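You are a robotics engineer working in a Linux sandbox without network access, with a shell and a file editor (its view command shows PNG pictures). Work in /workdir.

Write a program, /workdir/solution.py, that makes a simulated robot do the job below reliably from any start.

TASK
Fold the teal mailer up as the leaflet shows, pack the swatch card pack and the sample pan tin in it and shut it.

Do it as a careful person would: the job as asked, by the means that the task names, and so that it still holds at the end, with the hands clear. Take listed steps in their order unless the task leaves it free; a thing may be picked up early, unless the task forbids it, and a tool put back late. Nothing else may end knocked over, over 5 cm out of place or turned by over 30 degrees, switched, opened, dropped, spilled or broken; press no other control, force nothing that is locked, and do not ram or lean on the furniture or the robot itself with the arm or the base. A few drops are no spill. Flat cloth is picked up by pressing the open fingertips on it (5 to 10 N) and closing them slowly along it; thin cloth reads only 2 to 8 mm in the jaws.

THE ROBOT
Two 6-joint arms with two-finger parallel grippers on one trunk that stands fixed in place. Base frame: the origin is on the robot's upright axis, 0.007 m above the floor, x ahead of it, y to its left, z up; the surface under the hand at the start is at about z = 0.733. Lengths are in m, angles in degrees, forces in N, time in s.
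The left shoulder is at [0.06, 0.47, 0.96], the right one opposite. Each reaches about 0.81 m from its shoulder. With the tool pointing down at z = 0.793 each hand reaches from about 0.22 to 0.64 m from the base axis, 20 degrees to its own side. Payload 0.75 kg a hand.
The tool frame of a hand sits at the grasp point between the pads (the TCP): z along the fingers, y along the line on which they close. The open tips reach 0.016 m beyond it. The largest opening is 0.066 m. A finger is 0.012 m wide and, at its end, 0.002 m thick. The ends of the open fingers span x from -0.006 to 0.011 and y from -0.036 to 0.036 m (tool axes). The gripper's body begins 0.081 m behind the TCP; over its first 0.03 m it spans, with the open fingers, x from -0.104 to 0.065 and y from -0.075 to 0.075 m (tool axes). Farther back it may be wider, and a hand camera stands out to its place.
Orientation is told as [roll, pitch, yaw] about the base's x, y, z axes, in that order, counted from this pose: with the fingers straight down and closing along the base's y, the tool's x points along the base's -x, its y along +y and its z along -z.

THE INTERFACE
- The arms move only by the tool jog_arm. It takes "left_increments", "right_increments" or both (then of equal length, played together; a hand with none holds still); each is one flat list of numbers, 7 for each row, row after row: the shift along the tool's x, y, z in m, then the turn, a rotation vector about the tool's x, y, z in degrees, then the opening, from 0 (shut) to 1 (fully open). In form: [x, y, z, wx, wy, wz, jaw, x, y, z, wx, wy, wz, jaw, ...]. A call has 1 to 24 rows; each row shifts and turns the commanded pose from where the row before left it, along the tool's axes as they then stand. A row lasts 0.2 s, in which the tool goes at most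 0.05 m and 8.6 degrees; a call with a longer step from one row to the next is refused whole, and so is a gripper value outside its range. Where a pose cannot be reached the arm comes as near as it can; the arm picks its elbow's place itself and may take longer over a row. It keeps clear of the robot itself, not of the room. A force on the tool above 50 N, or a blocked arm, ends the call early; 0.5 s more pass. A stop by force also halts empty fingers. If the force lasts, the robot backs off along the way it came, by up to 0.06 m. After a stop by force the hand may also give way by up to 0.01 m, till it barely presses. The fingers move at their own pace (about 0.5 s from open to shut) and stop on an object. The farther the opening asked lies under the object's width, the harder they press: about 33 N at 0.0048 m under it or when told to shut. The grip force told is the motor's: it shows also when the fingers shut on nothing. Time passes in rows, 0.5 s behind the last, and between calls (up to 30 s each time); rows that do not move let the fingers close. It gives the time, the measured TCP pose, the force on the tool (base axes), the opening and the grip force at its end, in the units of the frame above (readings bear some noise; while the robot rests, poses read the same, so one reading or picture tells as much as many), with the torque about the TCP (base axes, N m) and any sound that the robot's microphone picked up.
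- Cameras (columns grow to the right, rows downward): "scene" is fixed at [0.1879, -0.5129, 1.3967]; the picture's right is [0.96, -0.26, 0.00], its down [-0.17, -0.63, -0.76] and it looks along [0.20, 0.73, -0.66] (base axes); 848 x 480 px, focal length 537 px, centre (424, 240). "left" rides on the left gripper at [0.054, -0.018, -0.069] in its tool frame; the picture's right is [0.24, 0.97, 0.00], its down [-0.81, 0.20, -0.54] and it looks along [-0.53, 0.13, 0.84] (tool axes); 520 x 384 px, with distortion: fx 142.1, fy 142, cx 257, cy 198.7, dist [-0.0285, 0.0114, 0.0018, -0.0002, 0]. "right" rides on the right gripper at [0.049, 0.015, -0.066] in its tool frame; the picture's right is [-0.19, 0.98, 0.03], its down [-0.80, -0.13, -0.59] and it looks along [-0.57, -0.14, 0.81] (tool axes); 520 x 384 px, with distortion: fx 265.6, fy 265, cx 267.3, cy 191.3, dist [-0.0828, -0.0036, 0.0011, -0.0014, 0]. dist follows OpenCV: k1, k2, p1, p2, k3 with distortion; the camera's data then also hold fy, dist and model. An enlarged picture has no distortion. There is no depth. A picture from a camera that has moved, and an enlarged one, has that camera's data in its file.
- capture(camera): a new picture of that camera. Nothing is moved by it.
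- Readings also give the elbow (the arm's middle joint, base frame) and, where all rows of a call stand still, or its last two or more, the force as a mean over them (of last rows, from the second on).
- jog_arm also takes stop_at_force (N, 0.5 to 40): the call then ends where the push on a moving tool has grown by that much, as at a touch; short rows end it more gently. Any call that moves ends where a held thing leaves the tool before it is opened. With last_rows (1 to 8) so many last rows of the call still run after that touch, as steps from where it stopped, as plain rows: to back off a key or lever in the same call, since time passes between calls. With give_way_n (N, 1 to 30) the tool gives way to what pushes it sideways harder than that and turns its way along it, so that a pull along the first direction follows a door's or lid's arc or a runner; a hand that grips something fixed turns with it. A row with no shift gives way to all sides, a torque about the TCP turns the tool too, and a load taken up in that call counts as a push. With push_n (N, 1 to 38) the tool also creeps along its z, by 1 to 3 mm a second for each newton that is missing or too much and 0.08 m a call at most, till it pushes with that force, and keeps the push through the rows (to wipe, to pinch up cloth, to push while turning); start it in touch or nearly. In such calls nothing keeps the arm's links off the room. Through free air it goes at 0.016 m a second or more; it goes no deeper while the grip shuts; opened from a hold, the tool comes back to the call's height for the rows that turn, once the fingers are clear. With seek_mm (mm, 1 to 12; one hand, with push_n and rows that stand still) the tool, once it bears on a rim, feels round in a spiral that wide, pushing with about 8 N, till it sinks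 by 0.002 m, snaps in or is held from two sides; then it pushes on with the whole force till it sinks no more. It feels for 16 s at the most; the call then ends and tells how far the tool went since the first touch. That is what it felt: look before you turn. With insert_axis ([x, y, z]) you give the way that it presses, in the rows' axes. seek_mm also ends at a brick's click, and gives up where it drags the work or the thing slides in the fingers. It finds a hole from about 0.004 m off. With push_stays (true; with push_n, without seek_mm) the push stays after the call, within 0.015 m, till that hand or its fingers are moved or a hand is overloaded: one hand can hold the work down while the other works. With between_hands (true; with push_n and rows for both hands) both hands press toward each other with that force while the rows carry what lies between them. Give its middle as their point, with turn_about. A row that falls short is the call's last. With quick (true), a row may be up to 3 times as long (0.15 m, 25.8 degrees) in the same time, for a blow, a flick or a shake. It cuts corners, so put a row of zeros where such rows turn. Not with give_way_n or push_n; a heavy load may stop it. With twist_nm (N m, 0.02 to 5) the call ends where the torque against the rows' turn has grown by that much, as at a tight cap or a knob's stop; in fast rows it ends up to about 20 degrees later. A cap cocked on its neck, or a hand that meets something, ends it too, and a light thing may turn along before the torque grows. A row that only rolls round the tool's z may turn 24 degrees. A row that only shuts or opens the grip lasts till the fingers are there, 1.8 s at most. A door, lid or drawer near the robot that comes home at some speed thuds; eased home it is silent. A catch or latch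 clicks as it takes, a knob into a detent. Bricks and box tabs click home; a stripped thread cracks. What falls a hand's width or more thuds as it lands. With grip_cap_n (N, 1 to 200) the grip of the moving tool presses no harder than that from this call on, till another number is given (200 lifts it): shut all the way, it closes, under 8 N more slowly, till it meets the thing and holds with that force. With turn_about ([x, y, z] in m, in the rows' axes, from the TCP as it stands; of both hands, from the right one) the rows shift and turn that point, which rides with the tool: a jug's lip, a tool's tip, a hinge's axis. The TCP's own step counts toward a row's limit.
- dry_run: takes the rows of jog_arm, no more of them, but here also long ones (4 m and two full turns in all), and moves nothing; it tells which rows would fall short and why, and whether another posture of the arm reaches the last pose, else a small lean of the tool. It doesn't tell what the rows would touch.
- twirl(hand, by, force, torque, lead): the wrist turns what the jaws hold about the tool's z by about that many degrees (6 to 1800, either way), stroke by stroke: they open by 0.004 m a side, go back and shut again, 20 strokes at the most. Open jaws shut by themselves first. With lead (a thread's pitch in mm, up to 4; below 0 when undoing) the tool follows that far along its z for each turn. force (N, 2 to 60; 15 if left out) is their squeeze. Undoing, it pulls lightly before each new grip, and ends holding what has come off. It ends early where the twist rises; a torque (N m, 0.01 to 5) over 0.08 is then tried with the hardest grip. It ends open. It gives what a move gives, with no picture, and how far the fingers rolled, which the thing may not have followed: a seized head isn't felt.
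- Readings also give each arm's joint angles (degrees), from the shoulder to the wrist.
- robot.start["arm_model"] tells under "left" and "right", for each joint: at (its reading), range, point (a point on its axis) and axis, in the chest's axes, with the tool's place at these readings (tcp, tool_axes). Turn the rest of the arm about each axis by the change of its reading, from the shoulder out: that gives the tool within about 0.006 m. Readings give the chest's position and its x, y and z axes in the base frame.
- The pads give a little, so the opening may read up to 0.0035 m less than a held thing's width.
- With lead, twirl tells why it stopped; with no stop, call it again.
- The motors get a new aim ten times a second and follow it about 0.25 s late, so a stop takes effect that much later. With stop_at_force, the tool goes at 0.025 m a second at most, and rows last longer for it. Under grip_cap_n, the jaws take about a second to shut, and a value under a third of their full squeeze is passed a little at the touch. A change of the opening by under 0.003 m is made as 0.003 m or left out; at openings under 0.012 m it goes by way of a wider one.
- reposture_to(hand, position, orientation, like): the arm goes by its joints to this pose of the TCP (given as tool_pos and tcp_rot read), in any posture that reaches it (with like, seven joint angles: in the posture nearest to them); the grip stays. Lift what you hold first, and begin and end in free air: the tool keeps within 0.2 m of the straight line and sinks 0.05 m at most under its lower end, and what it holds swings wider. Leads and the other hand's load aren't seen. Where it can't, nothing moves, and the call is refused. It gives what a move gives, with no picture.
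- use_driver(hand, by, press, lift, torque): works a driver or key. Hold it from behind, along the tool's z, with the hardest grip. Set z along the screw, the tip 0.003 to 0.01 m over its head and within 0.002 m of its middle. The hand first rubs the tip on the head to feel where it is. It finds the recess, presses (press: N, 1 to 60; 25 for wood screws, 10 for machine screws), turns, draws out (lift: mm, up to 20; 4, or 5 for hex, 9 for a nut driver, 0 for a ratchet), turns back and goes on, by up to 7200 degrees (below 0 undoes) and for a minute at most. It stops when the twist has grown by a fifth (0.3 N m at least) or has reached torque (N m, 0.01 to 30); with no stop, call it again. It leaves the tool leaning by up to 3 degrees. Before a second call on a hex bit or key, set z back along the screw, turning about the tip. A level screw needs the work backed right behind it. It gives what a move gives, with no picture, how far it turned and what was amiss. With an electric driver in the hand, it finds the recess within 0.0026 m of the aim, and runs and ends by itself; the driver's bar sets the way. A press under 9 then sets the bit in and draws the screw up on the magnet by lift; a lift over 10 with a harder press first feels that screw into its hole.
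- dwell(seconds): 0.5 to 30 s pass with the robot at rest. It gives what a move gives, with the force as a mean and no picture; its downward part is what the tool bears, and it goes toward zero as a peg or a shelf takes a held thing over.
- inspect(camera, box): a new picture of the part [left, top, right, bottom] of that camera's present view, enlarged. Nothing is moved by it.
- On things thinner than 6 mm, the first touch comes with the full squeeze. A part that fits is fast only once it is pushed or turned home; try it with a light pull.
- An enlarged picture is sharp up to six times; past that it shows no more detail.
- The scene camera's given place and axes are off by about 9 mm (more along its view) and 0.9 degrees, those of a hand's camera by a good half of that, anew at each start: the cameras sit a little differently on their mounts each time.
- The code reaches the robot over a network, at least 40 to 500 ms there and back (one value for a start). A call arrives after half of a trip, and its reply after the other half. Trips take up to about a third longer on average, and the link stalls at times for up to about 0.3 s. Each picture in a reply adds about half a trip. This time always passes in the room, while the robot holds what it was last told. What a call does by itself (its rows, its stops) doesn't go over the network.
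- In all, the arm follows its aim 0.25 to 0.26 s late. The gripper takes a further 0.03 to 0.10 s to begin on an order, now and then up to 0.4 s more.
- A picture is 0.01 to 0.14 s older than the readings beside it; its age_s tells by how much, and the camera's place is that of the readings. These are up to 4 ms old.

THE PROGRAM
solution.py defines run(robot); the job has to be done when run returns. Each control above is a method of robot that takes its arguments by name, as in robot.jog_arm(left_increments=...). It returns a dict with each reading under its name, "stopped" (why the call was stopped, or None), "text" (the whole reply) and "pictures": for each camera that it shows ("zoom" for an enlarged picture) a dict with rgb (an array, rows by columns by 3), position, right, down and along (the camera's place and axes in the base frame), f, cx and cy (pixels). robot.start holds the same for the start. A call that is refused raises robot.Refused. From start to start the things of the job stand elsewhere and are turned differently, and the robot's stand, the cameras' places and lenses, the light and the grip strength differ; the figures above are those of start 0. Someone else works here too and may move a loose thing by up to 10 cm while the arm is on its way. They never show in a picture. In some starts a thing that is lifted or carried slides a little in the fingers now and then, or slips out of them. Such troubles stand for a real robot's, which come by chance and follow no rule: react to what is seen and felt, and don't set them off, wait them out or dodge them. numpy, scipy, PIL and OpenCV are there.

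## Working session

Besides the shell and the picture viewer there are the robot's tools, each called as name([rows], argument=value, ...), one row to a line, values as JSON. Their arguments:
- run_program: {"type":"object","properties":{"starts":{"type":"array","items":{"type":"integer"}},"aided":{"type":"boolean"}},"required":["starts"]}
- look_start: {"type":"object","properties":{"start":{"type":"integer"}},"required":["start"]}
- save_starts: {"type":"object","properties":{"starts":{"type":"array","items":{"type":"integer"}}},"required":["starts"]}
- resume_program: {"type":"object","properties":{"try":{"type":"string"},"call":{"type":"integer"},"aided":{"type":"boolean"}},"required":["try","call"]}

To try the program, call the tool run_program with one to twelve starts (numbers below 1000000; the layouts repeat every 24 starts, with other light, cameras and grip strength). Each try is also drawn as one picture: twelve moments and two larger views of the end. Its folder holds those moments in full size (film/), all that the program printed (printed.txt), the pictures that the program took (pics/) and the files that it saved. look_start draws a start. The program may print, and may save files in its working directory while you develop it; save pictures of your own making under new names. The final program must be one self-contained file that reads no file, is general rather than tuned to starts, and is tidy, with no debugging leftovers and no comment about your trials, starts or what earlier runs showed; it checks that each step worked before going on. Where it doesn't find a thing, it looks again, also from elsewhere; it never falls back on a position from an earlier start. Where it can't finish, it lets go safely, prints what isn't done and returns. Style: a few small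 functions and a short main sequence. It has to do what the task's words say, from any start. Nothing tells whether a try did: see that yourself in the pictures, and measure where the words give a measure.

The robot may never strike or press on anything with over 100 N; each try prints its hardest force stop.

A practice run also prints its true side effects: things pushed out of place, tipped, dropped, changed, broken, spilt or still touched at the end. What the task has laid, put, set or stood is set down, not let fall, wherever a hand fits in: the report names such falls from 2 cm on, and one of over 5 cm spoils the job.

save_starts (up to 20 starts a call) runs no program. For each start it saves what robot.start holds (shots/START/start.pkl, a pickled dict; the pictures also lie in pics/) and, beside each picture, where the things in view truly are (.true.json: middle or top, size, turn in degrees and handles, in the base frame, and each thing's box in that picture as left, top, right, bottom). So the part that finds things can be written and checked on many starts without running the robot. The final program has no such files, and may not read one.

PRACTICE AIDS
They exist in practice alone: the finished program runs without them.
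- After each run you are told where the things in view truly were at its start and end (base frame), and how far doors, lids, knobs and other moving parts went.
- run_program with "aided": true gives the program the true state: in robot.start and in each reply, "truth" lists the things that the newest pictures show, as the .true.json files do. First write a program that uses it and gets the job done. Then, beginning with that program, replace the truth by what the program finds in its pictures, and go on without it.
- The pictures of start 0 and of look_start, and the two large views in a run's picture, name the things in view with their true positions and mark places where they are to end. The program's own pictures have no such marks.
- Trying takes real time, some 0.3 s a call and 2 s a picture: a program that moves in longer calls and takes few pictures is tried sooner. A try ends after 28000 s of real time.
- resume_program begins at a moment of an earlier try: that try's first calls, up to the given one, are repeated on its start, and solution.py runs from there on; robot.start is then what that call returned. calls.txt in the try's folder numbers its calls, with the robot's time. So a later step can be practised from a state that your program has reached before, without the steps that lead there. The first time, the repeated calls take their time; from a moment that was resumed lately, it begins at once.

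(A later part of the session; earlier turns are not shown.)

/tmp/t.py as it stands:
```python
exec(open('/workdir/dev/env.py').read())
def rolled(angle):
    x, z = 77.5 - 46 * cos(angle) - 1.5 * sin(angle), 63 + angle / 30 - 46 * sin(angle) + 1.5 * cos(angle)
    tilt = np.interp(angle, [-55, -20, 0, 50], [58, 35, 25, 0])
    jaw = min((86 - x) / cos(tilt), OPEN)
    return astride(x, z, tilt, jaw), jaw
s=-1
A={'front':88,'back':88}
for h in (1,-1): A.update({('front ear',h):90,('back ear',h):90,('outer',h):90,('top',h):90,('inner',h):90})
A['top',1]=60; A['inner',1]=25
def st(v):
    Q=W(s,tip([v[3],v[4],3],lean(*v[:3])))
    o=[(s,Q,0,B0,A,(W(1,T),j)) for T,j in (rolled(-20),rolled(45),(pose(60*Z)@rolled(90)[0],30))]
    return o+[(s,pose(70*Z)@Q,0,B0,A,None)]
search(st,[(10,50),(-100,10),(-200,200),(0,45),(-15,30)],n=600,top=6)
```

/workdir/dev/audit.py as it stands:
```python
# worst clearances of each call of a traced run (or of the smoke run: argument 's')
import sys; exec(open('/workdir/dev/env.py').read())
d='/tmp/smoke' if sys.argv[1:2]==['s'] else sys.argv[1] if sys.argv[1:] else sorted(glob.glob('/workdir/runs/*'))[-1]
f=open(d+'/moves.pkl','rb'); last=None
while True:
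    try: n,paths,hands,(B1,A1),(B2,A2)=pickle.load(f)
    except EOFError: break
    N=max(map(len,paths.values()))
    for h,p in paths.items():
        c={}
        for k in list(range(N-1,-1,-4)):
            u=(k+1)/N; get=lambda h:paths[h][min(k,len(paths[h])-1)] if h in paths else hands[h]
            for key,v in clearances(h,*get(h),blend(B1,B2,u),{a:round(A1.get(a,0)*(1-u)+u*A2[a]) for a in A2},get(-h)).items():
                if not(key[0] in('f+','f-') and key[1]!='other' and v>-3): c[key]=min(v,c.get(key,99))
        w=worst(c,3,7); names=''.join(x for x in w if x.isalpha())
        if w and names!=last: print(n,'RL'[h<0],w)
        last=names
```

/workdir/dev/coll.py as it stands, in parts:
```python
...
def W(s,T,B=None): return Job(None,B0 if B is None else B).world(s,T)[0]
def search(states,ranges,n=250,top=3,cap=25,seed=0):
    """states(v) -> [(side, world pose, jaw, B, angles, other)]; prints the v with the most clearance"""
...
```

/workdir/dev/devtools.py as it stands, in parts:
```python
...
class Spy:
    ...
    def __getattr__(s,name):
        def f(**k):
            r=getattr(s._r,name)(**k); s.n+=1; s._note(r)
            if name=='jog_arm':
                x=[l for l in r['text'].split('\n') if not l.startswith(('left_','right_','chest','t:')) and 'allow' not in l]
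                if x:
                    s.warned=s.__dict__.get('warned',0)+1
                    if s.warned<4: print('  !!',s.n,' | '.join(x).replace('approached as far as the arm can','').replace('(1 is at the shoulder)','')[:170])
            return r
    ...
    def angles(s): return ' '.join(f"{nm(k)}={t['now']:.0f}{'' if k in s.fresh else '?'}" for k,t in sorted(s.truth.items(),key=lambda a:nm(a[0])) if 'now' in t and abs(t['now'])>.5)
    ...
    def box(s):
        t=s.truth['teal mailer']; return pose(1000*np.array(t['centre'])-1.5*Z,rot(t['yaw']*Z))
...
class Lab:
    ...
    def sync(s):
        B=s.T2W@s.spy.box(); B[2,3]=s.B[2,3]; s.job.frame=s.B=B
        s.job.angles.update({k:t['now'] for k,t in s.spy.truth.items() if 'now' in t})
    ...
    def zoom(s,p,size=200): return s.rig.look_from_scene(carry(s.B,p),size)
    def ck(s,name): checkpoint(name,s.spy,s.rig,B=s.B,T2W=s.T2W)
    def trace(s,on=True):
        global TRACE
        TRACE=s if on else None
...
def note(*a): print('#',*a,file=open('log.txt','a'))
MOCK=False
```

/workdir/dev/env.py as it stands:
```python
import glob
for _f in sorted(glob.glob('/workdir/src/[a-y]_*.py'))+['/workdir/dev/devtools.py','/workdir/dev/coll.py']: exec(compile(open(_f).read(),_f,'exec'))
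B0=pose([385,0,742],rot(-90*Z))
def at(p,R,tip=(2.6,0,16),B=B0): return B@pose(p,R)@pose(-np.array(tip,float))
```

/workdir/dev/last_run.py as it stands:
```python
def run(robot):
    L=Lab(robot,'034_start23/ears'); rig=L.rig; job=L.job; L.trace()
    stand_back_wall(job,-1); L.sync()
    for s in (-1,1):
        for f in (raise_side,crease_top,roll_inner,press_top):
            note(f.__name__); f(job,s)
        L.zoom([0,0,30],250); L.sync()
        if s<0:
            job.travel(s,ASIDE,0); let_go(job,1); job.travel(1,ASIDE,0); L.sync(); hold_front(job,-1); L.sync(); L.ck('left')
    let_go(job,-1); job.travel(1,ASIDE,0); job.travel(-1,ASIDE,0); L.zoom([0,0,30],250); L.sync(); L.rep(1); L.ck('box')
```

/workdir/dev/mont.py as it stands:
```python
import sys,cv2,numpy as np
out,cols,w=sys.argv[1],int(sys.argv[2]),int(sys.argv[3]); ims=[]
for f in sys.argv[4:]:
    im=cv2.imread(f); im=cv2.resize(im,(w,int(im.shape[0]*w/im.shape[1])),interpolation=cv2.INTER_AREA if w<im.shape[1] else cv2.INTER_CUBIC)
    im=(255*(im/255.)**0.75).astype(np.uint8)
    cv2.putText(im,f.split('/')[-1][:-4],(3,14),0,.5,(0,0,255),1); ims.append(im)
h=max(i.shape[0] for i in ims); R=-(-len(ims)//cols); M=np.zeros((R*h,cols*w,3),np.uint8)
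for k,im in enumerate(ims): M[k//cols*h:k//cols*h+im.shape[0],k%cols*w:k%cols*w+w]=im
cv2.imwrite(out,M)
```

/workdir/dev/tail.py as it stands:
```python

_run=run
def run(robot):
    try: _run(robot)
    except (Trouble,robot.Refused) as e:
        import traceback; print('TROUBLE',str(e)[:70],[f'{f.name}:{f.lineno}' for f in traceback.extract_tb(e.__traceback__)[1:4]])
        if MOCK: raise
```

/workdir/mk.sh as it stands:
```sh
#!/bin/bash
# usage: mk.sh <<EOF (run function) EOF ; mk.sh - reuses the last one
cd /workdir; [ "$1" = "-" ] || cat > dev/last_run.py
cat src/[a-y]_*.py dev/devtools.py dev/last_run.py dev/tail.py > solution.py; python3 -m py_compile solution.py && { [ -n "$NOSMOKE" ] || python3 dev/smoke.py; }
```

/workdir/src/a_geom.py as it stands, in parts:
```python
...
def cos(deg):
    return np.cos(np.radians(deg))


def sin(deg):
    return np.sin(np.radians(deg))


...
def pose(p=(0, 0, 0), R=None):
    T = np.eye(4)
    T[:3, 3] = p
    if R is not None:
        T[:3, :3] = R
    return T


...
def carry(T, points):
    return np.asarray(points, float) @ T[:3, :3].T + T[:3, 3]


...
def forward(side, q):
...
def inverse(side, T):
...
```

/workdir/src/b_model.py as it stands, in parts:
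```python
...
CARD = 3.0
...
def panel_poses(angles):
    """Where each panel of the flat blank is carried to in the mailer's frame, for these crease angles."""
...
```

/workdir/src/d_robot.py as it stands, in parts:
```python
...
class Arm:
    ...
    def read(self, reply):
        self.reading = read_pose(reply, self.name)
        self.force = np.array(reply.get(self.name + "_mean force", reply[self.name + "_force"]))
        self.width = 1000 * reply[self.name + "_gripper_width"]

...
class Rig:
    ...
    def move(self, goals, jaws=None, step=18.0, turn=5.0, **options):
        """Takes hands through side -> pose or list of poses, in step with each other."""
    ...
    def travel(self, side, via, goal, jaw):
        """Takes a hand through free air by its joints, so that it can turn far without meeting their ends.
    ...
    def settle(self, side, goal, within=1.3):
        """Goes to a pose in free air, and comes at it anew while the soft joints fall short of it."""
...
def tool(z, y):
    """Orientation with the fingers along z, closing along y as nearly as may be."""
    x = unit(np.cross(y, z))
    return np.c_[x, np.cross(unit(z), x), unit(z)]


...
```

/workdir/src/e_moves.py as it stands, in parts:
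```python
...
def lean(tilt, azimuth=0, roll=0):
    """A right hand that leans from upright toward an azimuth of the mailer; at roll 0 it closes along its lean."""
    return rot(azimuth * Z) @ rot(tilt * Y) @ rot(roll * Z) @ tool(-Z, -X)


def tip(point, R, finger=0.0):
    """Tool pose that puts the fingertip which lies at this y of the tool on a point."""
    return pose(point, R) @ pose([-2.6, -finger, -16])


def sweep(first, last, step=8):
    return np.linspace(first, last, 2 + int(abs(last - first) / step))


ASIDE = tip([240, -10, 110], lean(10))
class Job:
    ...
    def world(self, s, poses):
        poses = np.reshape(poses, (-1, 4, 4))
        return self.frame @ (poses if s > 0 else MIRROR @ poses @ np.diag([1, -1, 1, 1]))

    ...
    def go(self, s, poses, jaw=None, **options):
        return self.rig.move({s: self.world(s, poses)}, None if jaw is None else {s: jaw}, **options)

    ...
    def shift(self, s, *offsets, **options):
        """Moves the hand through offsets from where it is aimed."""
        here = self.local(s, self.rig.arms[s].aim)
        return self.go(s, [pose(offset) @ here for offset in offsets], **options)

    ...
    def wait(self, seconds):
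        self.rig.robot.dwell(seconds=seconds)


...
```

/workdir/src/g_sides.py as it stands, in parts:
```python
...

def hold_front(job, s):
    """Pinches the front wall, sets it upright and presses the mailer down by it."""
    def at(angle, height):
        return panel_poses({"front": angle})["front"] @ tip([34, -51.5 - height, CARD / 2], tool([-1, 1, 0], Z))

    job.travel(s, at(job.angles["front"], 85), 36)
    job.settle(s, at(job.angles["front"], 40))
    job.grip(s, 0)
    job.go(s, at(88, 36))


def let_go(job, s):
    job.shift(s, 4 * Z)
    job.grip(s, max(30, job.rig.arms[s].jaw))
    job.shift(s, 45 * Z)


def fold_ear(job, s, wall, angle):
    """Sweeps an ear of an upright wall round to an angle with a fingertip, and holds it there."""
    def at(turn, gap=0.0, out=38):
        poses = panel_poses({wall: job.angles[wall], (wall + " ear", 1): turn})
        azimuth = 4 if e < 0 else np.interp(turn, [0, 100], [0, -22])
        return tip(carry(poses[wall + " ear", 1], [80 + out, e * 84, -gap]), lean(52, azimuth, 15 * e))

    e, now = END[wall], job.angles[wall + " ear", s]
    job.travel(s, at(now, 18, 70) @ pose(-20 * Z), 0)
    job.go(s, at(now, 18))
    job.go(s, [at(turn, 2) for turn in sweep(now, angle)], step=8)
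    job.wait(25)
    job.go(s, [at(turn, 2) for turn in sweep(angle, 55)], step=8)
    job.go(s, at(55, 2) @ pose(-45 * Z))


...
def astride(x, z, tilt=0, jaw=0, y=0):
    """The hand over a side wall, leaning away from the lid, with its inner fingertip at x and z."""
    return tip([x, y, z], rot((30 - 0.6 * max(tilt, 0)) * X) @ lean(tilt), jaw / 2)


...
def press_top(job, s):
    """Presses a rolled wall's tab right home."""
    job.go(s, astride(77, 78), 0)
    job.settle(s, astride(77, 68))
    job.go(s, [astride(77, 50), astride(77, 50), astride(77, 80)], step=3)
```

```bash
cd /workdir; python3 - <<'E'
s=open('/tmp/t.py').read()
s=s[:s.index('def st(v)')]+'''def st(v):
    Q=W(s,panel_poses({"front": 88})["front"] @ tip([v[1], -51.5 - v[2], CARD / 2], tool([-sin(v[0]), cos(v[0]), 0], f*Z)))
    o=[(s,Q,22,B0,A,(W(1,T),j)) for T,j in (rolled(-20),rolled(45),(pose(60*Z)@rolled(90)[0],30))]
    return o
for f in (1,-1): search(st,[(10,65),(15,50),(38,46)],n=100,top=3)
'''
open('/tmp/t.py','w').write(s)
E
time python3 /tmp/t.py
```

```text
[40. 30. 45.] 25  |  | 
[42. 23. 43.] 25  |  | 
[39. 32. 46.] 25  |  | 
[44. 28. 46.] 25  |  | 
[46. 25. 44.] 25  |  | 
[46. 23. 44.] 25  |  | 
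real	0m2.400s
user	0m2.529s
sys	0m0.028s
```

```bash
cd /workdir; sed -i 's/tip(\[34, -51.5 - height, CARD \/ 2\], tool(\[-1, 1, 0\], Z))/tip([22, -51.5 - height, CARD \/ 2], tool([-sin(38), cos(38), 0], Z))/; s/at(job.angles\["front"\], 40))/at(job.angles["front"], 42))/' src/g_sides.py; sed -i "s/if s.warned<4/if s.warned<4 and 'left the tool' not in x[0]/; s/s.warned=s.__dict__.get('warned',0)+1/s.warned=s.__dict__.get('warned',0)+('left the tool' not in x[0])/" dev/devtools.py; ./mk.sh -
```

```text
smoke ok 105 []
```

resume_program(try="034_start23", call=191, aided=true)

```text
start 23: the program ran to its end; ended at 1104 s after 121 calls; force stops 0; side effects: none; picture: runs/049_start23/film.png
truly, at the start (base frame, m): teal mailer middle [0.37, 0.098, 0.749], turned -97.0 degrees; swatch card pack middle [0.332, -0.267, 0.756], turned 110.0 degrees; teal mailer inside top [0.374, 0.097, 0.751], turned -97.0 degrees; sample pan tin middle [0.589, 0.262, 0.758], turned -125.0 degrees; teal mailer right inner wall middle [0.349, -0.077, 0.749], turned to -0.0 degrees (shut 90.0, open 0.0); teal mailer right wall top middle [0.353, -0.046, 0.749], turned to -0.0 degrees (shut 90.0, open 0.0); teal mailer right outer wall middle [0.357, -0.014, 0.749], turned to -0.0 degrees (shut 90.0, open 0.0); teal mailer right front ear middle [0.279, 0.005, 0.749], turned to -0.0 degrees (shut 90.0, open 0.0); teal mailer right back ear middle [0.436, -0.013, 0.749], turned to 0.0 degrees (shut 90.0, open 0.0); teal mailer right lid wing middle [0.518, -0.013, 0.749], turned to 0.0 degrees (shut 90.0, open 0.0); teal mailer left front ear middle [0.303, 0.209, 0.749], turned to -0.0 degrees (shut 90.0, open 0.0); teal mailer front wall middle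 [0.29, 0.107, 0.749], turned to -0.0 degrees (shut 90.0, open 0.0); teal mailer back wall middle [0.45, 0.088, 0.749], turned to -0.0 degrees (shut 90.0, open 0.0); teal mailer left outer wall middle [0.383, 0.21, 0.749], turned to -0.0 degrees (shut 90.0, open 0.0); teal mailer left wall top middle [0.387, 0.242, 0.749], turned to -0.0 degrees (shut 90.0, open 0.0); teal mailer left inner wall middle [0.391, 0.273, 0.749], turned to -0.0 degrees (shut 90.0, open 0.0)
truly, at the end (base frame, m): teal mailer middle [0.401, 0.012, 0.749], turned -93.0 degrees; swatch card pack middle [0.332, -0.267, 0.756], turned 110.0 degrees; teal mailer inside top [0.405, 0.011, 0.751], turned -93.0 degrees; sample pan tin middle [0.589, 0.262, 0.758], turned -125.0 degrees; teal mailer left lid wing middle [0.459, 0.102, 0.858], turned to 0.0 degrees (shut 90.0, open 0.0); teal mailer right lid wing middle [0.449, -0.084, 0.858], turned to 0.0 degrees (shut 90.0, open 0.0); teal mailer left wall top middle [0.405, 0.092, 0.807], turned to 93.8 degrees (shut 90.0, open 0.0); teal mailer right wall top middle [0.396, -0.069, 0.808], turned to 79.9 degrees (shut 90.0, open 0.0); teal mailer left outer wall middle [0.405, 0.095, 0.779], turned to 89.5 degrees (shut 90.0, open 0.0); teal mailer right outer wall middle [0.396, -0.072, 0.779], turned to 89.6 degrees (shut 90.0, open 0.0); teal mailer left front ear middle [0.375, 0.093, 0.777], turned to 89.4 degrees (shut 90.0, open 0.0); teal mailer left inner wall middle [0.405, 0.088, 0.779], turned to 85.5 degrees (shut 90.0, open 0.0); teal mailer left back ear middle [0.434, 0.09, 0.777], turned to 89.4 degrees (shut 90.0, open 0.0); teal mailer right front ear middle [0.367, -0.067, 0.777], turned to 89.4 degrees (shut 90.0,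 open 0.0); teal mailer right inner wall middle [0.396, -0.065, 0.781], turned to 99.3 degrees (shut 90.0, open 0.0); teal mailer right back ear middle [0.426, -0.07, 0.777], turned to 89.4 degrees (shut 90.0, open 0.0)
truly, parts that move: teal mailer right inner wall turns from 90 (shut) to 0 (open) degrees: -0 at the start, -0 to 109.3 on the way, 99.3 at the end; teal mailer right wall top turns from 90 (shut) to 0 (open) degrees: -0 at the start, -0 to 85.1 on the way, 79.9 at the end; teal mailer right outer wall turns from 90 (shut) to 0 (open) degrees: -0 at the start, -0 to 90.4 on the way, 89.6 at the end; teal mailer right front ear turns from 90 (shut) to 0 (open) degrees: -0 at the start, -0 to 90 on the way, 89.4 at the end; teal mailer right back ear turns from 90 (shut) to 0 (open) degrees: 0 at the start, 0 to 90 on the way, 89.4 at the end; teal mailer right lid wing turns from 90 (shut) to 0 (open) degrees: 0 at the start, 0 to 0 on the way, 0 at the end; teal mailer left front ear turns from 90 (shut) to 0 (open) degrees: -0 at the start, -0 to 110.8 on the way, 89.4 at the end; teal mailer front wall turns from 90 (shut) to 0 (open) degrees: -0 at the start, -0 to 89.6 on the way, 89 at the end
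  !! 237 heard: click
CHECKPOINT left call 258 t 917.9
  !! 295 heard: click
311  R [242.1 -10.9 110.5] [-0.2 -1.   3. ] F [-4  7 -3] box [0 0 0] 0 0 Lbe=89 Lfe=89 Linn=86 Lout=90 Ltop=94 Rbe=89 Rfe=89 Rinn=99 Rout=90 Rtop=80 back=89? front=89?
CHECKPOINT box call 312 t 1103.9
```

```bash
cd /workdir; ./lg | grep -E "=|#" | awk '/raise_side/{n++} n>=2'
```

```text
# raise_side
269 R(149 -27 43) e(11 3 -2) F(17 -6 3) w66 box(0 1 1 y1 t0) Rinn=22 Rtop=13
271 R(173 -27 50) e(-1 1 1) F(-5 6 -4) w66 box(0 1 0 y1 t0) Rinn=14 Rtop=0
276 R(54 0 89) e(0 2 3) F(6 -6 3) w0 box(0 2 0 y1 t0) Rbe=87 Rfe=87 Rinn=54 Rout=70 Rtop=26
278 R(145 0 42) e(0 0 3) F(4 -6 3) w0 box(0 2 1 y1 t0) Rbe=84 Rfe=83 Rinn=31 Rout=39 Rtop=12
# crease_top
279 R(81 0 72) e(1 1 2) F(7 -6 3) w0 box(0 2 0 y1 t0) Rbe=89 Rfe=89 Rout=86
280 R(68 0 53) e(-3 3 9) F(6 -4 8) w0 box(0 2 0 y1 t0) Rinn=52 Rout=90 Rtop=56
282 R(145 0 50) e(0 0 2) F(-2 1 2) w0 box(0 2 1 y1 t0) Rbe=84 Rfe=84 Rinn=31 Rout=48 Rtop=33
# roll_inner
284 R(69 -2 73) e(2 1 2) F(7 -5 3) w66 box(0 2 0 y1 t0) Rbe=89 Rfe=89 Rout=85
287 R(77 0 21) e(-2 4 8) F(-8 6 -2) w18 box(-1 3 1 y1 t0) Rinn=80 Rout=89 Rtop=85
288 R(81 0 20) e(-5 4 9) F(-8 5 -2) w13 box(-1 3 1 y1 t0) Rinn=101 Rtop=71
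289 R(81 0 20) e(-2 4 9) F(-2 2 1) w8 box(-1 3 0 y1 t0) Rinn=109
292 R(81 0 12) e(-2 4 17) F(10 -7 19) w9 box(-1 3 0 y1 t0) Rinn=106 Rtop=74
293 R(81 0 8) e(-3 5 20) F(11 -10 22) w9 box(-1 3 0 y1 t0) Rinn=103 Rtop=77
294 R(81 0 4) e(-3 6 22) F(17 -10 23) w9 box(-1 3 0 y1 t0) Rinn=102 Rtop=79
295 R(81 0 0) e(-3 8 19) F(14 -8 19) w10 box(-1 3 0 y1 t0) Rinn=100 Rtop=80
298 R(81 0 20) e(2 2 1) F(-5 4 -6) w30 box(4 -1 2 y0 t1) back=89
# press_top
```

```bash
cd /workdir
cat > /tmp/t.py <<'E'
exec(open('/workdir/dev/env.py').read())
A={'front':89,'back':89}
for h in (1,-1): A.update({('front ear',h):90,('back ear',h):90,('outer',h):90,('top',h):90,('inner',h):90})
def holder(s,l,x): return W(s,panel_poses({"front": 88})["front"] @ tip([x, -51.5 - 42, CARD / 2], tool([-sin(l), cos(l), 0], Z)))
print('tuck')
for f in (1,-1):
    def st(v):
        o=[]
        for t in (0,60,125):
            a={**A,'tuck':t}; o.append((1,W(1,panel_poses(a)['tuck']@tip([45,240,1.5],tool([-cos(v[0]),-sin(v[0]),0],f*Z))),12,B0,a,(holder(-1,38,22),3)))
        return o
    search(st,[(0,50)],n=30,top=2)
print('holder vs wing')
a={**A,'tuck':68,('wing',-1):62}
search(lambda v:[(-1,holder(-1,*v),22,B0,a,None),(-1,holder(-1,*v)@pose(-45*Z),36,B0,a,None)],[(20,60),(-20,25)],n=60,top=3)
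print('wing')
def st(v):
    o=[]
    for w in (0,40,80,112):
        b={**a,('wing',1):w}; o.append((1,W(1,tip(carry(panel_poses(b)['wing',1],[112,164,-2]),lean(v[0],np.interp(w,[0,100],v[1:3]),v[3]))),0,B0,b,(holder(-1,32,0),3)))
    return o
search(st,[(40,80),(-10,25),(-25,10),(-120,200)],n=200,top=4)
E
time python3 /tmp/t.py
```

```text
tuck
[26.] 19  |  | d405/Rout=19 cam/Rwin=19
[26.] 19  |  | d405/Rout=19 cam/Rwin=19
[22.] 15  |  | cam/Rout=15 f-/Rwin=4
[22.] 15  |  | cam/Rout=15 f-/Rwin=4
holder vs wing
[37. -5.] 2 rail/Lwin=2 rail/tuck=14 | rail/tuck=2 rail/Lwin=2
[24. 25.] -1 rail/Lwin=-1 rail/tuck=7 | rail/tuck=-1 rail/Lwin=20
[37. -5.] 2 rail/Lwin=2 rail/tuck=14 | rail/tuck=2 rail/Lwin=2
wing
[ 75.   9. -15.  15.] 25  |  |  | 
[ 75.  -8. -13. -72.] 25  |  |  | 
[73. 12.  9. -2.] 25  |  |  | 
[ 75.   8. -13. 198.] 25  |  |  | 
real	0m4.948s
user	0m4.771s
sys	0m0.289s
```

```bash
cd /workdir; python3 - <<'E'
s=open('src/g_sides.py').read()
s=s.replace("def hold_front(job, s):","def hold_front(job, s, x=22, slant=38):").replace("tip([22, -51.5 - height, CARD / 2], tool([-sin(38), cos(38), 0], Z))","tip([x, -51.5 - height, CARD / 2], tool([-sin(slant), cos(slant), 0], Z))")
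open('src/g_sides.py','w').write(s)
open('src/h_lid.py','w').write('''# ---------------------------------------------------------------- the lid

def behind_wing(lid, wing, gap, out=40, up=55):
    poses = panel_poses({"back": 89, "lid": lid, ("wing", 1): wing})
    return tip(carry(poses["wing", 1], [72 + out, 109.4 + up, -gap]), lean(72, np.interp(wing, [0, 100], [9, -8]), 10))


def fold_wing(job, s, angle):
    """Sweeps a wing of the upright lid forward with a fingertip."""
    lid, now = job.angles["lid"], job.angles["wing", s]
    job.travel(s, behind_wing(lid, now, 18, 75), 0)
    job.settle(s, behind_wing(lid, now, 18))
    job.go(s, [behind_wing(lid, turn, 2) for turn in sweep(now, angle)], step=8)
    job.wait(10)
    job.go(s, [behind_wing(lid, turn, 2) for turn in sweep(angle, 35)] + [behind_wing(lid, 35, 20, 80)], step=8)


def fold_tuck(job, angle):
    """Pinches the tuck flap from its side and bends it forward."""
    def grip(turn, down=0):
        poses = panel_poses({**job.angles, "tuck": turn})
        return pose(-down * Z) @ poses["tuck"] @ tip([42, 240, CARD / 2], tool([-cos(26), -sin(26), 0], Z))

    now = job.angles["tuck"]
    job.travel(1, grip(now) @ pose(-55 * Z), 30)
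    job.settle(1, grip(now))
    job.grip(1, 0)
    job.go(1, [grip(turn, 5) for turn in sweep(now, angle)], step=5, turn=3)
    job.wait(15)
    job.go(1, [grip(turn, 2) for turn in sweep(angle, 0.56 * angle)], step=5, turn=3)
    job.grip(1, 24)
    job.go(1, grip(0.56 * angle) @ pose(-60 * Z))


def lower_lid(job):
    """Holds both wings in and draws the lid down by them, so that they go inside the side walls."""
    def both(keys, **options):
        job.rig.move({s: job.world(s, [behind_wing(*key, 30, 70) for key in keys]) for s in (1, -1)}, **options)

    lid = job.angles["lid"]
    for s in (1, -1):
        job.travel(s, behind_wing(lid, 45, 25, 60, 70), 0)
        job.settle(s, behind_wing(lid, 50, 14, 30, 70))
    both([(lid, wing, 0) for wing in sweep(55, 108)], step=4)
    both([(turn, 108, 0) for turn in sweep(lid, 58)], step=4)
    job.wait(25)
    both([(58, 90, 3), (50, 90, 25), (45, 90, 60)], step=4)


''')
E
./mk.sh <<'E'
def run(robot):
    L=Lab(robot,'049_start23/box'); rig=L.rig; job=L.job; L.trace()
    job.travel(1,astride(77,100),0); press_top(job,1); job.travel(1,ASIDE,0)
    for s in (1,-1):
        note('wing'); L.sync(); hold_front(job,-s,5,30); L.sync(); fold_wing(job,s,112); let_go(job,-s); job.travel(-s,ASIDE,0)
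    note('tuck'); L.sync(); fold_tuck(job,125); job.travel(1,ASIDE,0); L.zoom([0,0,100],300); L.sync(); L.ck('creased')
    note('lower'); lower_lid(job); L.zoom([0,0,100],300); L.sync(); L.ck('lowered')
E
python3 dev/audit.py s | grep -E "other|joint|table|platform|rail|cam|d405"
```

```text
smoke ok 65 [((44, 'right'), array([ 38.,  23., 111., 129.,  37., 177.]))]
316 R d405/tuck=6
358 R f-/tuck=-7 joint/q5=-2
```

```bash
cd /workdir; cat > /tmp/t.py <<'E'
exec(open('/workdir/dev/env.py').read())
for f in (1,-1):
  for sl in (15,26):
    print(f,sl,*[inverse(1,W(1,panel_poses({'back':89,'tuck':t})['tuck']@tip([42,240,1.5],tool([-cos(sl),-sin(sl),0],f*Z))@pose(-b*Z)))[3:].round() for t,b in ((0,55),(0,0),(40,0),(70,0),(70,60),(100,0),(130,0))])
E
python3 /tmp/t.py
```

```text
1 15 [  94.   63. -127.] [  97.   58. -127.] [118.  53. 176.] [133.  60. 134.] [128.  66. 132.] [140.  72.  98.] [137.  82.  68.]
1 26 [  79.   56. -112.] [  82.   51. -112.] [120.  38. 178.] [150.  52. 125.] [147.  57. 124.] [158.  73.  90.] [152.  90.  63.]
-1 15 [94. 63. 52.] [98. 58. 52.] [118.  54.  -4.] [133.  60. -46.] [128.  66. -48.] [139.  72. -82.] [ 137.   82. -111.]
-1 26 [79. 56. 67.] [82. 51. 67.] [120.  39.  -2.] [149.  52. -55.] [146.  57. -56.] [157.  73. -89.] [ 151.   89. -117.]
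```

```bash
cd /workdir; sed -i 's/tool(\[-cos(26), -sin(26), 0\], Z)/tool([-cos(22), -sin(22), 0], -Z)/' src/h_lid.py; ./mk.sh -
```

```text
smoke ok 64 []
```

resume_program(try="049_start23", call=312, aided=true)

```text
start 23: the program ran to its end; ended at 1398 s after 81 calls; force stops 0; side effects: none; picture: runs/050_start23/film.png
truly, at the start (base frame, m): teal mailer middle [0.37, 0.098, 0.749], turned -97.0 degrees; swatch card pack middle [0.332, -0.267, 0.756], turned 110.0 degrees; teal mailer inside top [0.374, 0.097, 0.751], turned -97.0 degrees; sample pan tin middle [0.589, 0.262, 0.758], turned -125.0 degrees; teal mailer right inner wall middle [0.349, -0.077, 0.749], turned to -0.0 degrees (shut 90.0, open 0.0); teal mailer right wall top middle [0.353, -0.046, 0.749], turned to -0.0 degrees (shut 90.0, open 0.0); teal mailer right outer wall middle [0.357, -0.014, 0.749], turned to -0.0 degrees (shut 90.0, open 0.0); teal mailer right front ear middle [0.279, 0.005, 0.749], turned to -0.0 degrees (shut 90.0, open 0.0); teal mailer right back ear middle [0.436, -0.013, 0.749], turned to 0.0 degrees (shut 90.0, open 0.0); teal mailer right lid wing middle [0.518, -0.013, 0.749], turned to 0.0 degrees (shut 90.0, open 0.0); teal mailer left front ear middle [0.303, 0.209, 0.749], turned to -0.0 degrees (shut 90.0, open 0.0); teal mailer front wall middle [0.29, 0.107, 0.749], turned to -0.0 degrees (shut 90.0, open 0.0); teal mailer back wall middle [0.45, 0.088, 0.749], turned to -0.0 degrees (shut 90.0, open 0.0); teal mailer left outer wall middle [0.383, 0.21, 0.749], turned to -0.0 degrees (shut 90.0, open 0.0); teal mailer left wall top middle [0.387, 0.242, 0.749], turned to -0.0 degrees (shut 90.0, open 0.0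); teal mailer left inner wall middle [0.391, 0.273, 0.749], turned to -0.0 degrees (shut 90.0, open 0.0)
truly, at the end (base frame, m): teal mailer middle [0.402, 0.014, 0.75], turned -104.0 degrees; swatch card pack middle [0.332, -0.267, 0.756], turned 110.0 degrees; sample pan tin middle [0.589, 0.262, 0.758], turned -125.0 degrees; teal mailer right lid wing middle [0.403, -0.073, 0.852], turned to 52.8 degrees (shut 90.0, open 0.0); teal mailer left lid wing middle [0.442, 0.091, 0.852], turned to 55.9 degrees (shut 90.0, open 0.0); teal mailer right wall top middle [0.383, -0.064, 0.807], turned to 94.9 degrees (shut 90.0, open 0.0); teal mailer right back ear middle [0.41, -0.07, 0.777], turned to 89.5 degrees (shut 90.0, open 0.0); teal mailer left wall top middle [0.421, 0.092, 0.807], turned to 94.9 degrees (shut 90.0, open 0.0); teal mailer right outer wall middle [0.382, -0.067, 0.779], turned to 89.5 degrees (shut 90.0, open 0.0); teal mailer left outer wall middle [0.421, 0.096, 0.779], turned to 89.6 degrees (shut 90.0, open 0.0); teal mailer right inner wall middle [0.384, -0.06, 0.779], turned to 84.4 degrees (shut 90.0, open 0.0); teal mailer left back ear middle [0.448, 0.086, 0.777], turned to 89.5 degrees (shut 90.0, open 0.0); teal mailer left inner wall middle [0.42, 0.089, 0.779], turned to 84.4 degrees (shut 90.0, open 0.0); teal mailer left front ear middle [0.392, 0.099, 0.777], turned to 89.4 degrees (shut 90.0, open 0.0); teal mailer right front ear middle [0.354, -0.056, 0.777], turned to 89.4 degrees (shut 90.0, open 0.0); teal mailer lid middle [0.438, 0.005, 0.856], turned to 13.1 degrees (shut 90.0, open 0.0)
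truly, parts that move: teal mailer right inner wall turns from 90 (shut) to 0 (open) degrees: -0 at the start, -0 to 109.3 on the way, 84.4 at the end; teal mailer right wall top turns from 90 (shut) to 0 (open) degrees: -0 at the start, -0 to 95.9 on the way, 94.9 at the end; teal mailer right outer wall turns from 90 (shut) to 0 (open) degrees: -0 at the start, -0 to 90.4 on the way, 89.5 at the end; teal mailer right front ear turns from 90 (shut) to 0 (open) degrees: -0 at the start, -0 to 90 on the way, 89.4 at the end; teal mailer right back ear turns from 90 (shut) to 0 (open) degrees: 0 at the start, 0 to 90 on the way, 89.5 at the end; teal mailer right lid wing turns from 90 (shut) to 0 (open) degrees: 0 at the start, 0 to 111.9 on the way, 52.8 at the end; teal mailer left front ear turns from 90 (shut) to 0 (open) degrees: -0 at the start, -0 to 110.8 on the way, 89.4 at the end; teal mailer front wall turns from 90 (shut) to 0 (open) degrees: -0 at the start, -0 to 90.4 on the way, 89.5 at the end
CHECKPOINT creased call 376 t 1326.0
CHECKPOINT lowered call 393 t 1397.7
```

```bash
cd /workdir; ./lg | grep -E "=|#"
```

```text
313 R(77 0 100) e(-1 1 6) F(5 -2 2) w0 box(0 0 0 y0 t0) Lbe=89 Lfe=89 Linn=86 Lout=90 Ltop=94 Rbe=89 Rfe=89 Rinn=99 Rout=90 Rtop=80 back=89 front=89
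317 R(77 0 80) e(-1 1 -1) F(1 0 -6) w0 box(0 0 0 y0 t0) Rinn=85 Rtop=94
# wing
326 R(147 73 114) e(-2 -1 3) F(1 -8 3) w0 box(1 1 0 y0 t0) front=90
330 R(60 15 115) e(1 0 2) F(6 -7 3) w0 box(1 1 0 y0 t0) Rwin=112 lid=-2
332 R(150 26 115) e(-2 -2 1) F(-3 6 -5) w0 box(1 1 1 y0 t0) Rwin=66
# wing
341 R(5 -52 86) e(-1 1 6) F(6 -4 2) w36 box(-9 4 0 y2 t0) lid=0
342 R(5 -52 43) e(-2 -1 6) F(-2 1 3) w36 box(-9 4 0 y2 t0) Rwin=60
343 R(5 -52 43) e(1 0 -1) F(-1 2 4) w36 box(-9 4 0 y2 t0) Rwin=56
346 R(5 -52 43) e(1 0 -1) F(-2 2 3) w2 box(-8 0 2 y2 t1) Rwin=53
353 L(-60 15 115) e(-1 1 0) F(-5 -8 3) w0 box(-1 1 1 y0 t1) Lwin=114 lid=-2
355 L(-150 25 115) e(1 1 0) F(3 7 -5) w0 box(-1 1 1 y0 t1) Lwin=66
# tuck
368 R(42 28 137) e(-4 -4 2) F(7 -8 10) w3 box(-10 56 8 y3 t5) Linn=84 Ltop=95 Lwin=64 Rinn=83 Rtop=96 Rwin=50 lid=27 tuck=86
370 R(42 24 168) e(-1 0 0) F(-1 -1 -1) w2 box(-3 63 8 y1 t8) Lwin=58 Rwin=53 lid=23 tuck=38
371 R(42 24 168) e(-1 0 1) F(0 -1 -5) w24 box(-4 62 10 y1 t10) lid=15 tuck=43
372 R(98 3 178) e(0 -1 -2) F(-4 5 -5) w24 box(-5 65 1 y0 t0) tuck=47
374 R(240 -10 110) e(-2 1 5) F(0 1 -3) w0 box(-5 65 1 y0 t0) lid=12
# lower
385 L(-133 16 123) e(1 1 2) F(0 -6 2) w0 box(0 0 1 y0 t0) back=91
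388 R(64 10 122) e(-1 0 2) F(5 -6 4) w0 L(-64 10 122) e(-1 -1 -1) F(-4 -8 4) w0 box(8 -8 17 y-1 t19) Lwin=65 Rwin=66
389 R(64 -22 73) e(-1 23 47) F(0 10 25) w0 L(-64 -22 73) e(-3 23 35) F(2 16 18) w0 box(6 -15 17 y2 t19) Lwin=64 Rwin=63 lid=26
391 R(133 -18 89) e(0 -2 -1) F(-4 7 -7) w0 L(-133 -18 89) e(1 -1 -1) F(3 7 -5) w0 box(10 -58 1 y-10 t0) Lwin=56 Rwin=53
```

```bash
cd /workdir
cat > /tmp/t.py <<'E'
exec(open('/workdir/dev/env.py').read())
A={'front':89,'back':89,'tuck':64,('wing',1):88}
for h in (1,-1): A.update({('front ear',h):90,('back ear',h):90,('outer',h):90,('top',h):90,('inner',h):90})
def holder(s,l,x,h=42,f=1): return W(s,panel_poses({"front": 88})["front"] @ tip([x, -51.5 - h, CARD / 2], tool([-sin(l), cos(l), 0], f*Z)))
def wing(s,w,v,other):
    b={**A,('wing',s):w}; return (s,W(s,tip(carry(panel_poses({'back':89,('wing',1):w})['wing',1],[112,164,-2]),lean(v[0],np.interp(w,[0,150],v[1:3]),v[3]))),0,B0,b,(other,3))
print('holder')
for f in (1,-1): search(lambda v:[(1,holder(1,*v,f),22,B0,{**A,('wing',-1):150},(wing(-1,150,(72,9,-12,10),None)[1],0))],[(0,40),(-25,25),(30,42)],n=60,top=2)
print('wing')
search(lambda v:[wing(-1,w,v,holder(1,15,10,36)) for w in (0,80,130,160)],[(55,85),(0,15),(-30,0),(-90,60)],n=100,top=3)
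A['wing',-1]=88
print('close')
def st(v):
    o=[]
    for lid,t,r in ((56,70,14),(58,64,38),(58,114,38),(68,110,28)):
        a={**A,'lid':lid,'tuck':t}; P=panel_poses(a)
        R=W(1,tip(carry(P['tuck'],[4,209.3+r,-2]),lean(*v[:3]))); Lh=W(-1,tip(carry(P['lid'],[6,109.4+70,-2]),lean(*v[3:])))
        o+=[(1,R,0,B0,a,(Lh,0))]
    return o+[(-1,Lh,0,B0,a,(R,0))]
search(st,[(30,60),(-100,-55),(-200,200),(10,60),(0,70),(-100,200)],n=300,top=4)
E
time python3 /tmp/t.py
```

```text
holder
[ 0. 15. 30.] 16 rail/tuck=16
[ 24. -17.  32.] 14 rail/tuck=14 rail/Rwin=14
[ 24. -12.  30.] 14 rail/Rwin=14 rail/tuck=14
[ 1. 25. 30.] 15 rail/tuck=15 d405/other=16
wing
[ 71.  12. -23. -82.] 25  |  |  | 
[ 74.   8. -27.   6.] 25  |  |  | 
[ 74.   2. -23. -74.] 25  |  |  | 
close
[ 44. -85.  94.  52.  23. -54.] 25  |  |  |  | 
[ 51. -74. 125.  36.  32. -14.] 25  |  |  |  | 
[ 51. -70.  65.  33.   8. -11.] 25  |  |  |  | 
[ 48. -79.  98.  33.  44. -98.] 25  |  |  |  | 
real	0m8.190s
user	0m7.716s
sys	0m0.592s
```

```bash
cd /workdir; python3 - <<'E'
s=open('src/g_sides.py').read()
a,b=s.index("def hold_front"),s.index("def fold_ear")
s=s[:a]+'''def hold_front(job, s, x=22, slant=38, height=42):
    """Pinches the front wall, sets it upright and presses the mailer down by it. Gives the way back out."""
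    def at(angle, up):
        return panel_poses({"front": angle})["front"] @ tip([x, -51.5 - up, CARD / 2], tool([-sin(slant), cos(slant), 0], Z))

    now = job.angles["front"]
    way = [pose(-6 * Y) @ at(now - 12, 85), pose(-4 * Y) @ at(now - 12, height + 6), at(now, height)]
    job.travel(s, way[0], 50)
    job.go(s, way[1:])
    job.settle(s, way[2])
    job.grip(s, 0)
    job.go(s, at(88, height - 6))
    return [at(88, height), *way[1::-1]]


def let_go(job, s, way):
    job.go(s, way[0])
    job.grip(s, max(50, job.rig.arms[s].jaw))
    job.go(s, way[1:])


'''+s[b:]
open('src/g_sides.py','w').write(s)
s=open('src/h_lid.py').read()
s=s.replace("lean(72, np.interp(wing, [0, 100], [9, -8]), 10)","lean(74, np.interp(wing, [0, 150], [9, -15]), 6)").replace("job.wait(10)","job.wait(25)").replace("sweep(angle, 35)] + [behind_wing(lid, 35, 20, 80)]","sweep(angle, 60)] + [behind_wing(lid, 60, 50)]")
s=s[:s.index("def lower_lid")]+'''def on_tuck(lid, tuck, out, gap=2):
    poses = panel_poses({"back": 89.5, "lid": lid, "tuck": tuck})
    return tip(carry(poses["tuck"], [3, 209.3 + out, -gap]), lean(np.interp(lid, [0, 50], [20, 47]), -80, 95))


def on_lid(lid, gap=2, out=70):
    return tip(carry(panel_poses({"back": 89.5, "lid": lid})["lid"], [3, 109.4 + out, -gap]), lean(42, 20, -15))


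def lower_lid(job):
    """Pushes the lid half down by the root of its tuck flap, and lays the other hand on it."""
    lid, tuck = job.angles["lid"], job.angles["tuck"]
    job.travel(1, on_tuck(lid, tuck, 16, 45), 0)
    job.settle(1, on_tuck(lid, tuck, 16, 10))
    job.go(1, [on_tuck(turn, tuck + 8, 16, -1) for turn in sweep(lid, 58)], step=3)
    job.travel(-1, on_lid(58, 40), 0)
    job.go(-1, on_lid(58, 8))
    job.go(-1, on_lid(58, -1), step=3)
    job.go(1, on_tuck(58, tuck, 16, 20))


def tuck_in(job):
    """Bends the tuck flap in behind the front wall while the other hand presses the lid down."""
    tuck = job.angles["tuck"]
    job.go(1, on_tuck(58, tuck, 38, 20))
    job.go(1, [on_tuck(56, turn, 38) for turn in sweep(tuck, 122)], step=4)
    for lid, turn, out in ((62, 122, 35), (68, 122, 29), (73, 122, 22)):
        job.rig.move({1: job.world(1, on_tuck(lid, turn, out)), -1: job.world(-1, on_lid(lid, -2))}, step=2)
    job.shift(1, [0, -30, 20], [40, -40, 60], step=6)
    job.go(-1, [on_lid(turn, -3) for turn in sweep(73, 92)], step=3)
    job.wait(30)
    job.shift(-1, 50 * Z)


'''
open('src/h_lid.py','w').write(s)
E
./mk.sh <<'E'
def run(robot):
    L=Lab(robot,'049_start23/box'); rig=L.rig; job=L.job; L.trace()
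    def sync(**k):
        if MOCK:
            for n,v in k.items(): L.spy.truth[{'R':('wing',1),'L':('wing',-1)}.get(n,n)]['now']=v
        L.sync()
    job.travel(1,astride(77,100),0); press_top(job,1); job.travel(1,ASIDE,0)
    sync(); way=hold_front(job,-1); sync(); note('tuck'); fold_tuck(job,112); sync(tuck=63); note('wing'); fold_wing(job,1,150); sync(R=88); let_go(job,-1,way); job.travel(-1,ASIDE,0)
    sync(); way=hold_front(job,1,10,8,36); sync(); fold_wing(job,-1,150); sync(L=88); let_go(job,1,way); job.travel(-1,ASIDE,0)
    L.zoom([0,0,100],300); sync(); L.ck('creased')
    note('lower'); lower_lid(job); L.zoom([0,0,100],300); sync(lid=58); tuck_in(job); L.zoom([0,0,60],250); job.wait(30); L.ck('shut')
E
python3 dev/audit.py s | grep -E "other|joint|table|platform|rail|cam|d405"
```

```text
smoke ok 74 [((56, 'right'), array([ 53.,  59.,  13., -11.,  95.,  42.]))]
316 R d405/tuck=6
369 R joint/q2=-14 rail/tuck=6
374 L f-/tuck=-11 rail/tuck=-10 body/tuck=2
375 L f-/tuck=-5 rail/tuck=-17 f+/Lwin=-4
```

```bash
cd /workdir; sed -i 's/lean(np.interp(lid, \[0, 50\], \[20, 47\]), -80, 95)/lean(*(np.interp(lid, [0, 50], ends) for ends in ((30, 47), (-50, -80), (70, 95))))/; s/on_tuck(lid, tuck, 16, 45)/on_tuck(lid, tuck, 16, 30)/' src/h_lid.py; ./mk.sh -;  python3 dev/audit.py s | awk '$1>366 && $1<374'
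```

```text
smoke ok 74 []
372 R f-/tuck=-7 f+/tuck=-6
373 L f+/tuck=-11 f-/tuck=-11 f+/Lwin=-7
```

resume_program(try="049_start23", call=312, aided=true)

```text
start 23: the program ran to its end; ended at 1482 s after 89 calls; force stops 0; side effects: none; picture: runs/051_start23/film.png
truly, at the start (base frame, m): teal mailer middle [0.37, 0.098, 0.749], turned -97.0 degrees; swatch card pack middle [0.332, -0.267, 0.756], turned 110.0 degrees; teal mailer inside top [0.374, 0.097, 0.751], turned -97.0 degrees; sample pan tin middle [0.589, 0.262, 0.758], turned -125.0 degrees; teal mailer right inner wall middle [0.349, -0.077, 0.749], turned to -0.0 degrees (shut 90.0, open 0.0); teal mailer right wall top middle [0.353, -0.046, 0.749], turned to -0.0 degrees (shut 90.0, open 0.0); teal mailer right outer wall middle [0.357, -0.014, 0.749], turned to -0.0 degrees (shut 90.0, open 0.0); teal mailer right front ear middle [0.279, 0.005, 0.749], turned to -0.0 degrees (shut 90.0, open 0.0); teal mailer right back ear middle [0.436, -0.013, 0.749], turned to 0.0 degrees (shut 90.0, open 0.0); teal mailer right lid wing middle [0.518, -0.013, 0.749], turned to 0.0 degrees (shut 90.0, open 0.0); teal mailer left front ear middle [0.303, 0.209, 0.749], turned to -0.0 degrees (shut 90.0, open 0.0); teal mailer front wall middle [0.29, 0.107, 0.749], turned to -0.0 degrees (shut 90.0, open 0.0); teal mailer back wall middle [0.45, 0.088, 0.749], turned to -0.0 degrees (shut 90.0, open 0.0); teal mailer left outer wall middle [0.383, 0.21, 0.749], turned to -0.0 degrees (shut 90.0, open 0.0); teal mailer left wall top middle [0.387, 0.242, 0.749], turned to -0.0 degrees (shut 90.0, open 0.0); teal mailer left inner wall middle [0.391, 0.273, 0.749], turned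 to -0.0 degrees (shut 90.0, open 0.0)
truly, at the end (base frame, m): teal mailer middle [0.421, 0.017, 0.749], turned -87.0 degrees; swatch card pack middle [0.332, -0.267, 0.756], turned 110.0 degrees; sample pan tin middle [0.589, 0.262, 0.758], turned -125.0 degrees; teal mailer lid middle [0.421, 0.017, 0.805], turned to 91.4 degrees (shut 90.0, open 0.0); teal mailer left wall top middle [0.417, 0.097, 0.807], turned to 93.6 degrees (shut 90.0, open 0.0); teal mailer tuck flap middle [0.372, 0.015, 0.777], turned to 88.2 degrees (shut 90.0, open 0.0); teal mailer front wall middle [0.369, 0.015, 0.778], turned to 89.1 degrees (shut 90.0, open 0.0); teal mailer left lid wing middle [0.419, 0.089, 0.784], turned to 89.4 degrees (shut 90.0, open 0.0); teal mailer right wall top middle [0.425, -0.063, 0.807], turned to 93.7 degrees (shut 90.0, open 0.0); teal mailer left inner wall middle [0.417, 0.094, 0.779], turned to 85.7 degrees (shut 90.0, open 0.0); teal mailer back wall middle [0.472, 0.02, 0.779], turned to 91.3 degrees (shut 90.0, open 0.0); teal mailer left outer wall middle [0.417, 0.101, 0.779], turned to 89.5 degrees (shut 90.0, open 0.0); teal mailer right lid wing middle [0.426, -0.055, 0.784], turned to 89.1 degrees (shut 90.0, open 0.0); teal mailer right inner wall middle [0.425, -0.059, 0.779], turned to 85.6 degrees (shut 90.0, open 0.0); teal mailer right outer wall middle [0.425, -0.066, 0.779], turned to 89.5 degrees (shut 90.0, open 0.0); teal mailer right back ear middle [0.453, -0.061, 0.777], turned to 89.5 degrees (shut 90.0, open 0.0)
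truly, parts that move: teal mailer right inner wall turns from 90 (shut) to 0 (open) degrees: -0 at the start, -0 to 99.3 on the way, 85.6 at the end; teal mailer right wall top turns from 90 (shut) to 0 (open) degrees: -0 at the start, -0 to 93.9 on the way, 93.7 at the end; teal mailer right outer wall turns from 90 (shut) to 0 (open) degrees: -0 at the start, -0 to 89.6 on the way, 89.5 at the end; teal mailer right front ear turns from 90 (shut) to 0 (open) degrees: -0 at the start, -0 to 89.4 on the way, 89.4 at the end; teal mailer right back ear turns from 90 (shut) to 0 (open) degrees: 0 at the start, 0 to 89.5 on the way, 89.5 at the end; teal mailer right lid wing turns from 90 (shut) to 0 (open) degrees: 0 at the start, 0 to 150.5 on the way, 89.1 at the end; teal mailer left front ear turns from 90 (shut) to 0 (open) degrees: -0 at the start, -0 to 89.4 on the way, 89.4 at the end; teal mailer front wall turns from 90 (shut) to 0 (open) degrees: -0 at the start, -0 to 89.8 on the way, 89.1 at the end
CHECKPOINT creased call 374 t 1353.6
CHECKPOINT shut call 401 t 1481.9
```

```bash
cd /workdir; ./lg | grep -E "=|#"
```

```text
313 R(77 0 100) e(-1 1 6) F(5 -2 2) w0 box(0 0 0 y0 t0) Lbe=89 Lfe=89 Linn=86 Lout=90 Ltop=94 Rbe=89 Rfe=89 Rinn=99 Rout=90 Rtop=80 back=89 front=89
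317 R(77 0 80) e(-1 1 -1) F(1 0 -6) w0 box(0 0 0 y0 t0) Rinn=85 Rtop=94
# tuck
333 R(42 25 143) e(0 -1 4) F(6 -5 9) w2 box(0 0 0 y0 t0) tuck=112
335 R(42 27 172) e(0 -2 2) F(-2 -2 -1) w2 box(0 0 1 y0 t0) tuck=63
# wing
343 R(39 30 115) e(1 2 2) F(6 -7 4) w0 box(-2 3 2 y2 t1) Rwin=150 lid=-2
345 R(137 44 115) e(-2 0 3) F(2 -6 3) w0 box(-2 3 2 y2 t1) Rwin=89 lid=-0
365 L(-39 31 115) e(0 -1 0) F(-7 -7 4) w0 box(-1 2 1 y0 t0) Lwin=149 lid=-3
367 L(-137 45 115) e(1 -1 1) F(-2 -8 3) w0 box(-1 2 1 y0 t1) Lwin=90
372 L(-240 -10 110) e(2 1 3) F(2 4 -4) w0 box(-1 2 0 y1 t0) lid=-1
# lower
384 R(3 -45 104) e(-2 0 3) F(-2 2 5) w0 box(0 0 1 y-1 t0) back=91 lid=56 tuck=77
388 R(3 -57 124) e(-1 -1 1) F(-8 3 -4) w0 box(0 0 0 y-1 t0) tuck=67
391 R(3 -35 78) e(-6 -6 2) F(7 -8 4) w0 box(-1 5 0 y0 t0) lid=58 tuck=108
392 R(3 -37 72) e(-5 -4 3) F(-2 -2 3) w0 L(-3 -10 92) e(0 4 3) F(0 2 2) w0 box(-2 8 1 y1 t0) lid=63 tuck=107
393 R(3 -39 68) e(-3 -3 2) F(-2 -3 4) w0 L(-3 -13 86) e(0 6 5) F(2 5 3) w0 box(-2 9 0 y1 t0) lid=66 tuck=104
394 R(3 -41 67) e(-1 -2 0) F(-3 0 2) w0 L(-3 -15 80) e(0 6 6) F(1 4 5) w0 box(-2 9 1 y1 t0) lid=70 tuck=103
396 L(-3 -18 56) e(0 5 5) F(-1 2 5) w0 box(-2 9 0 y1 t0) lid=91 tuck=89
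```

```bash
cd /workdir
python3 dev/mont.py view/m.png 3 600 runs/051_start23/pics/*zoom.png
```

```text
(no output)
```

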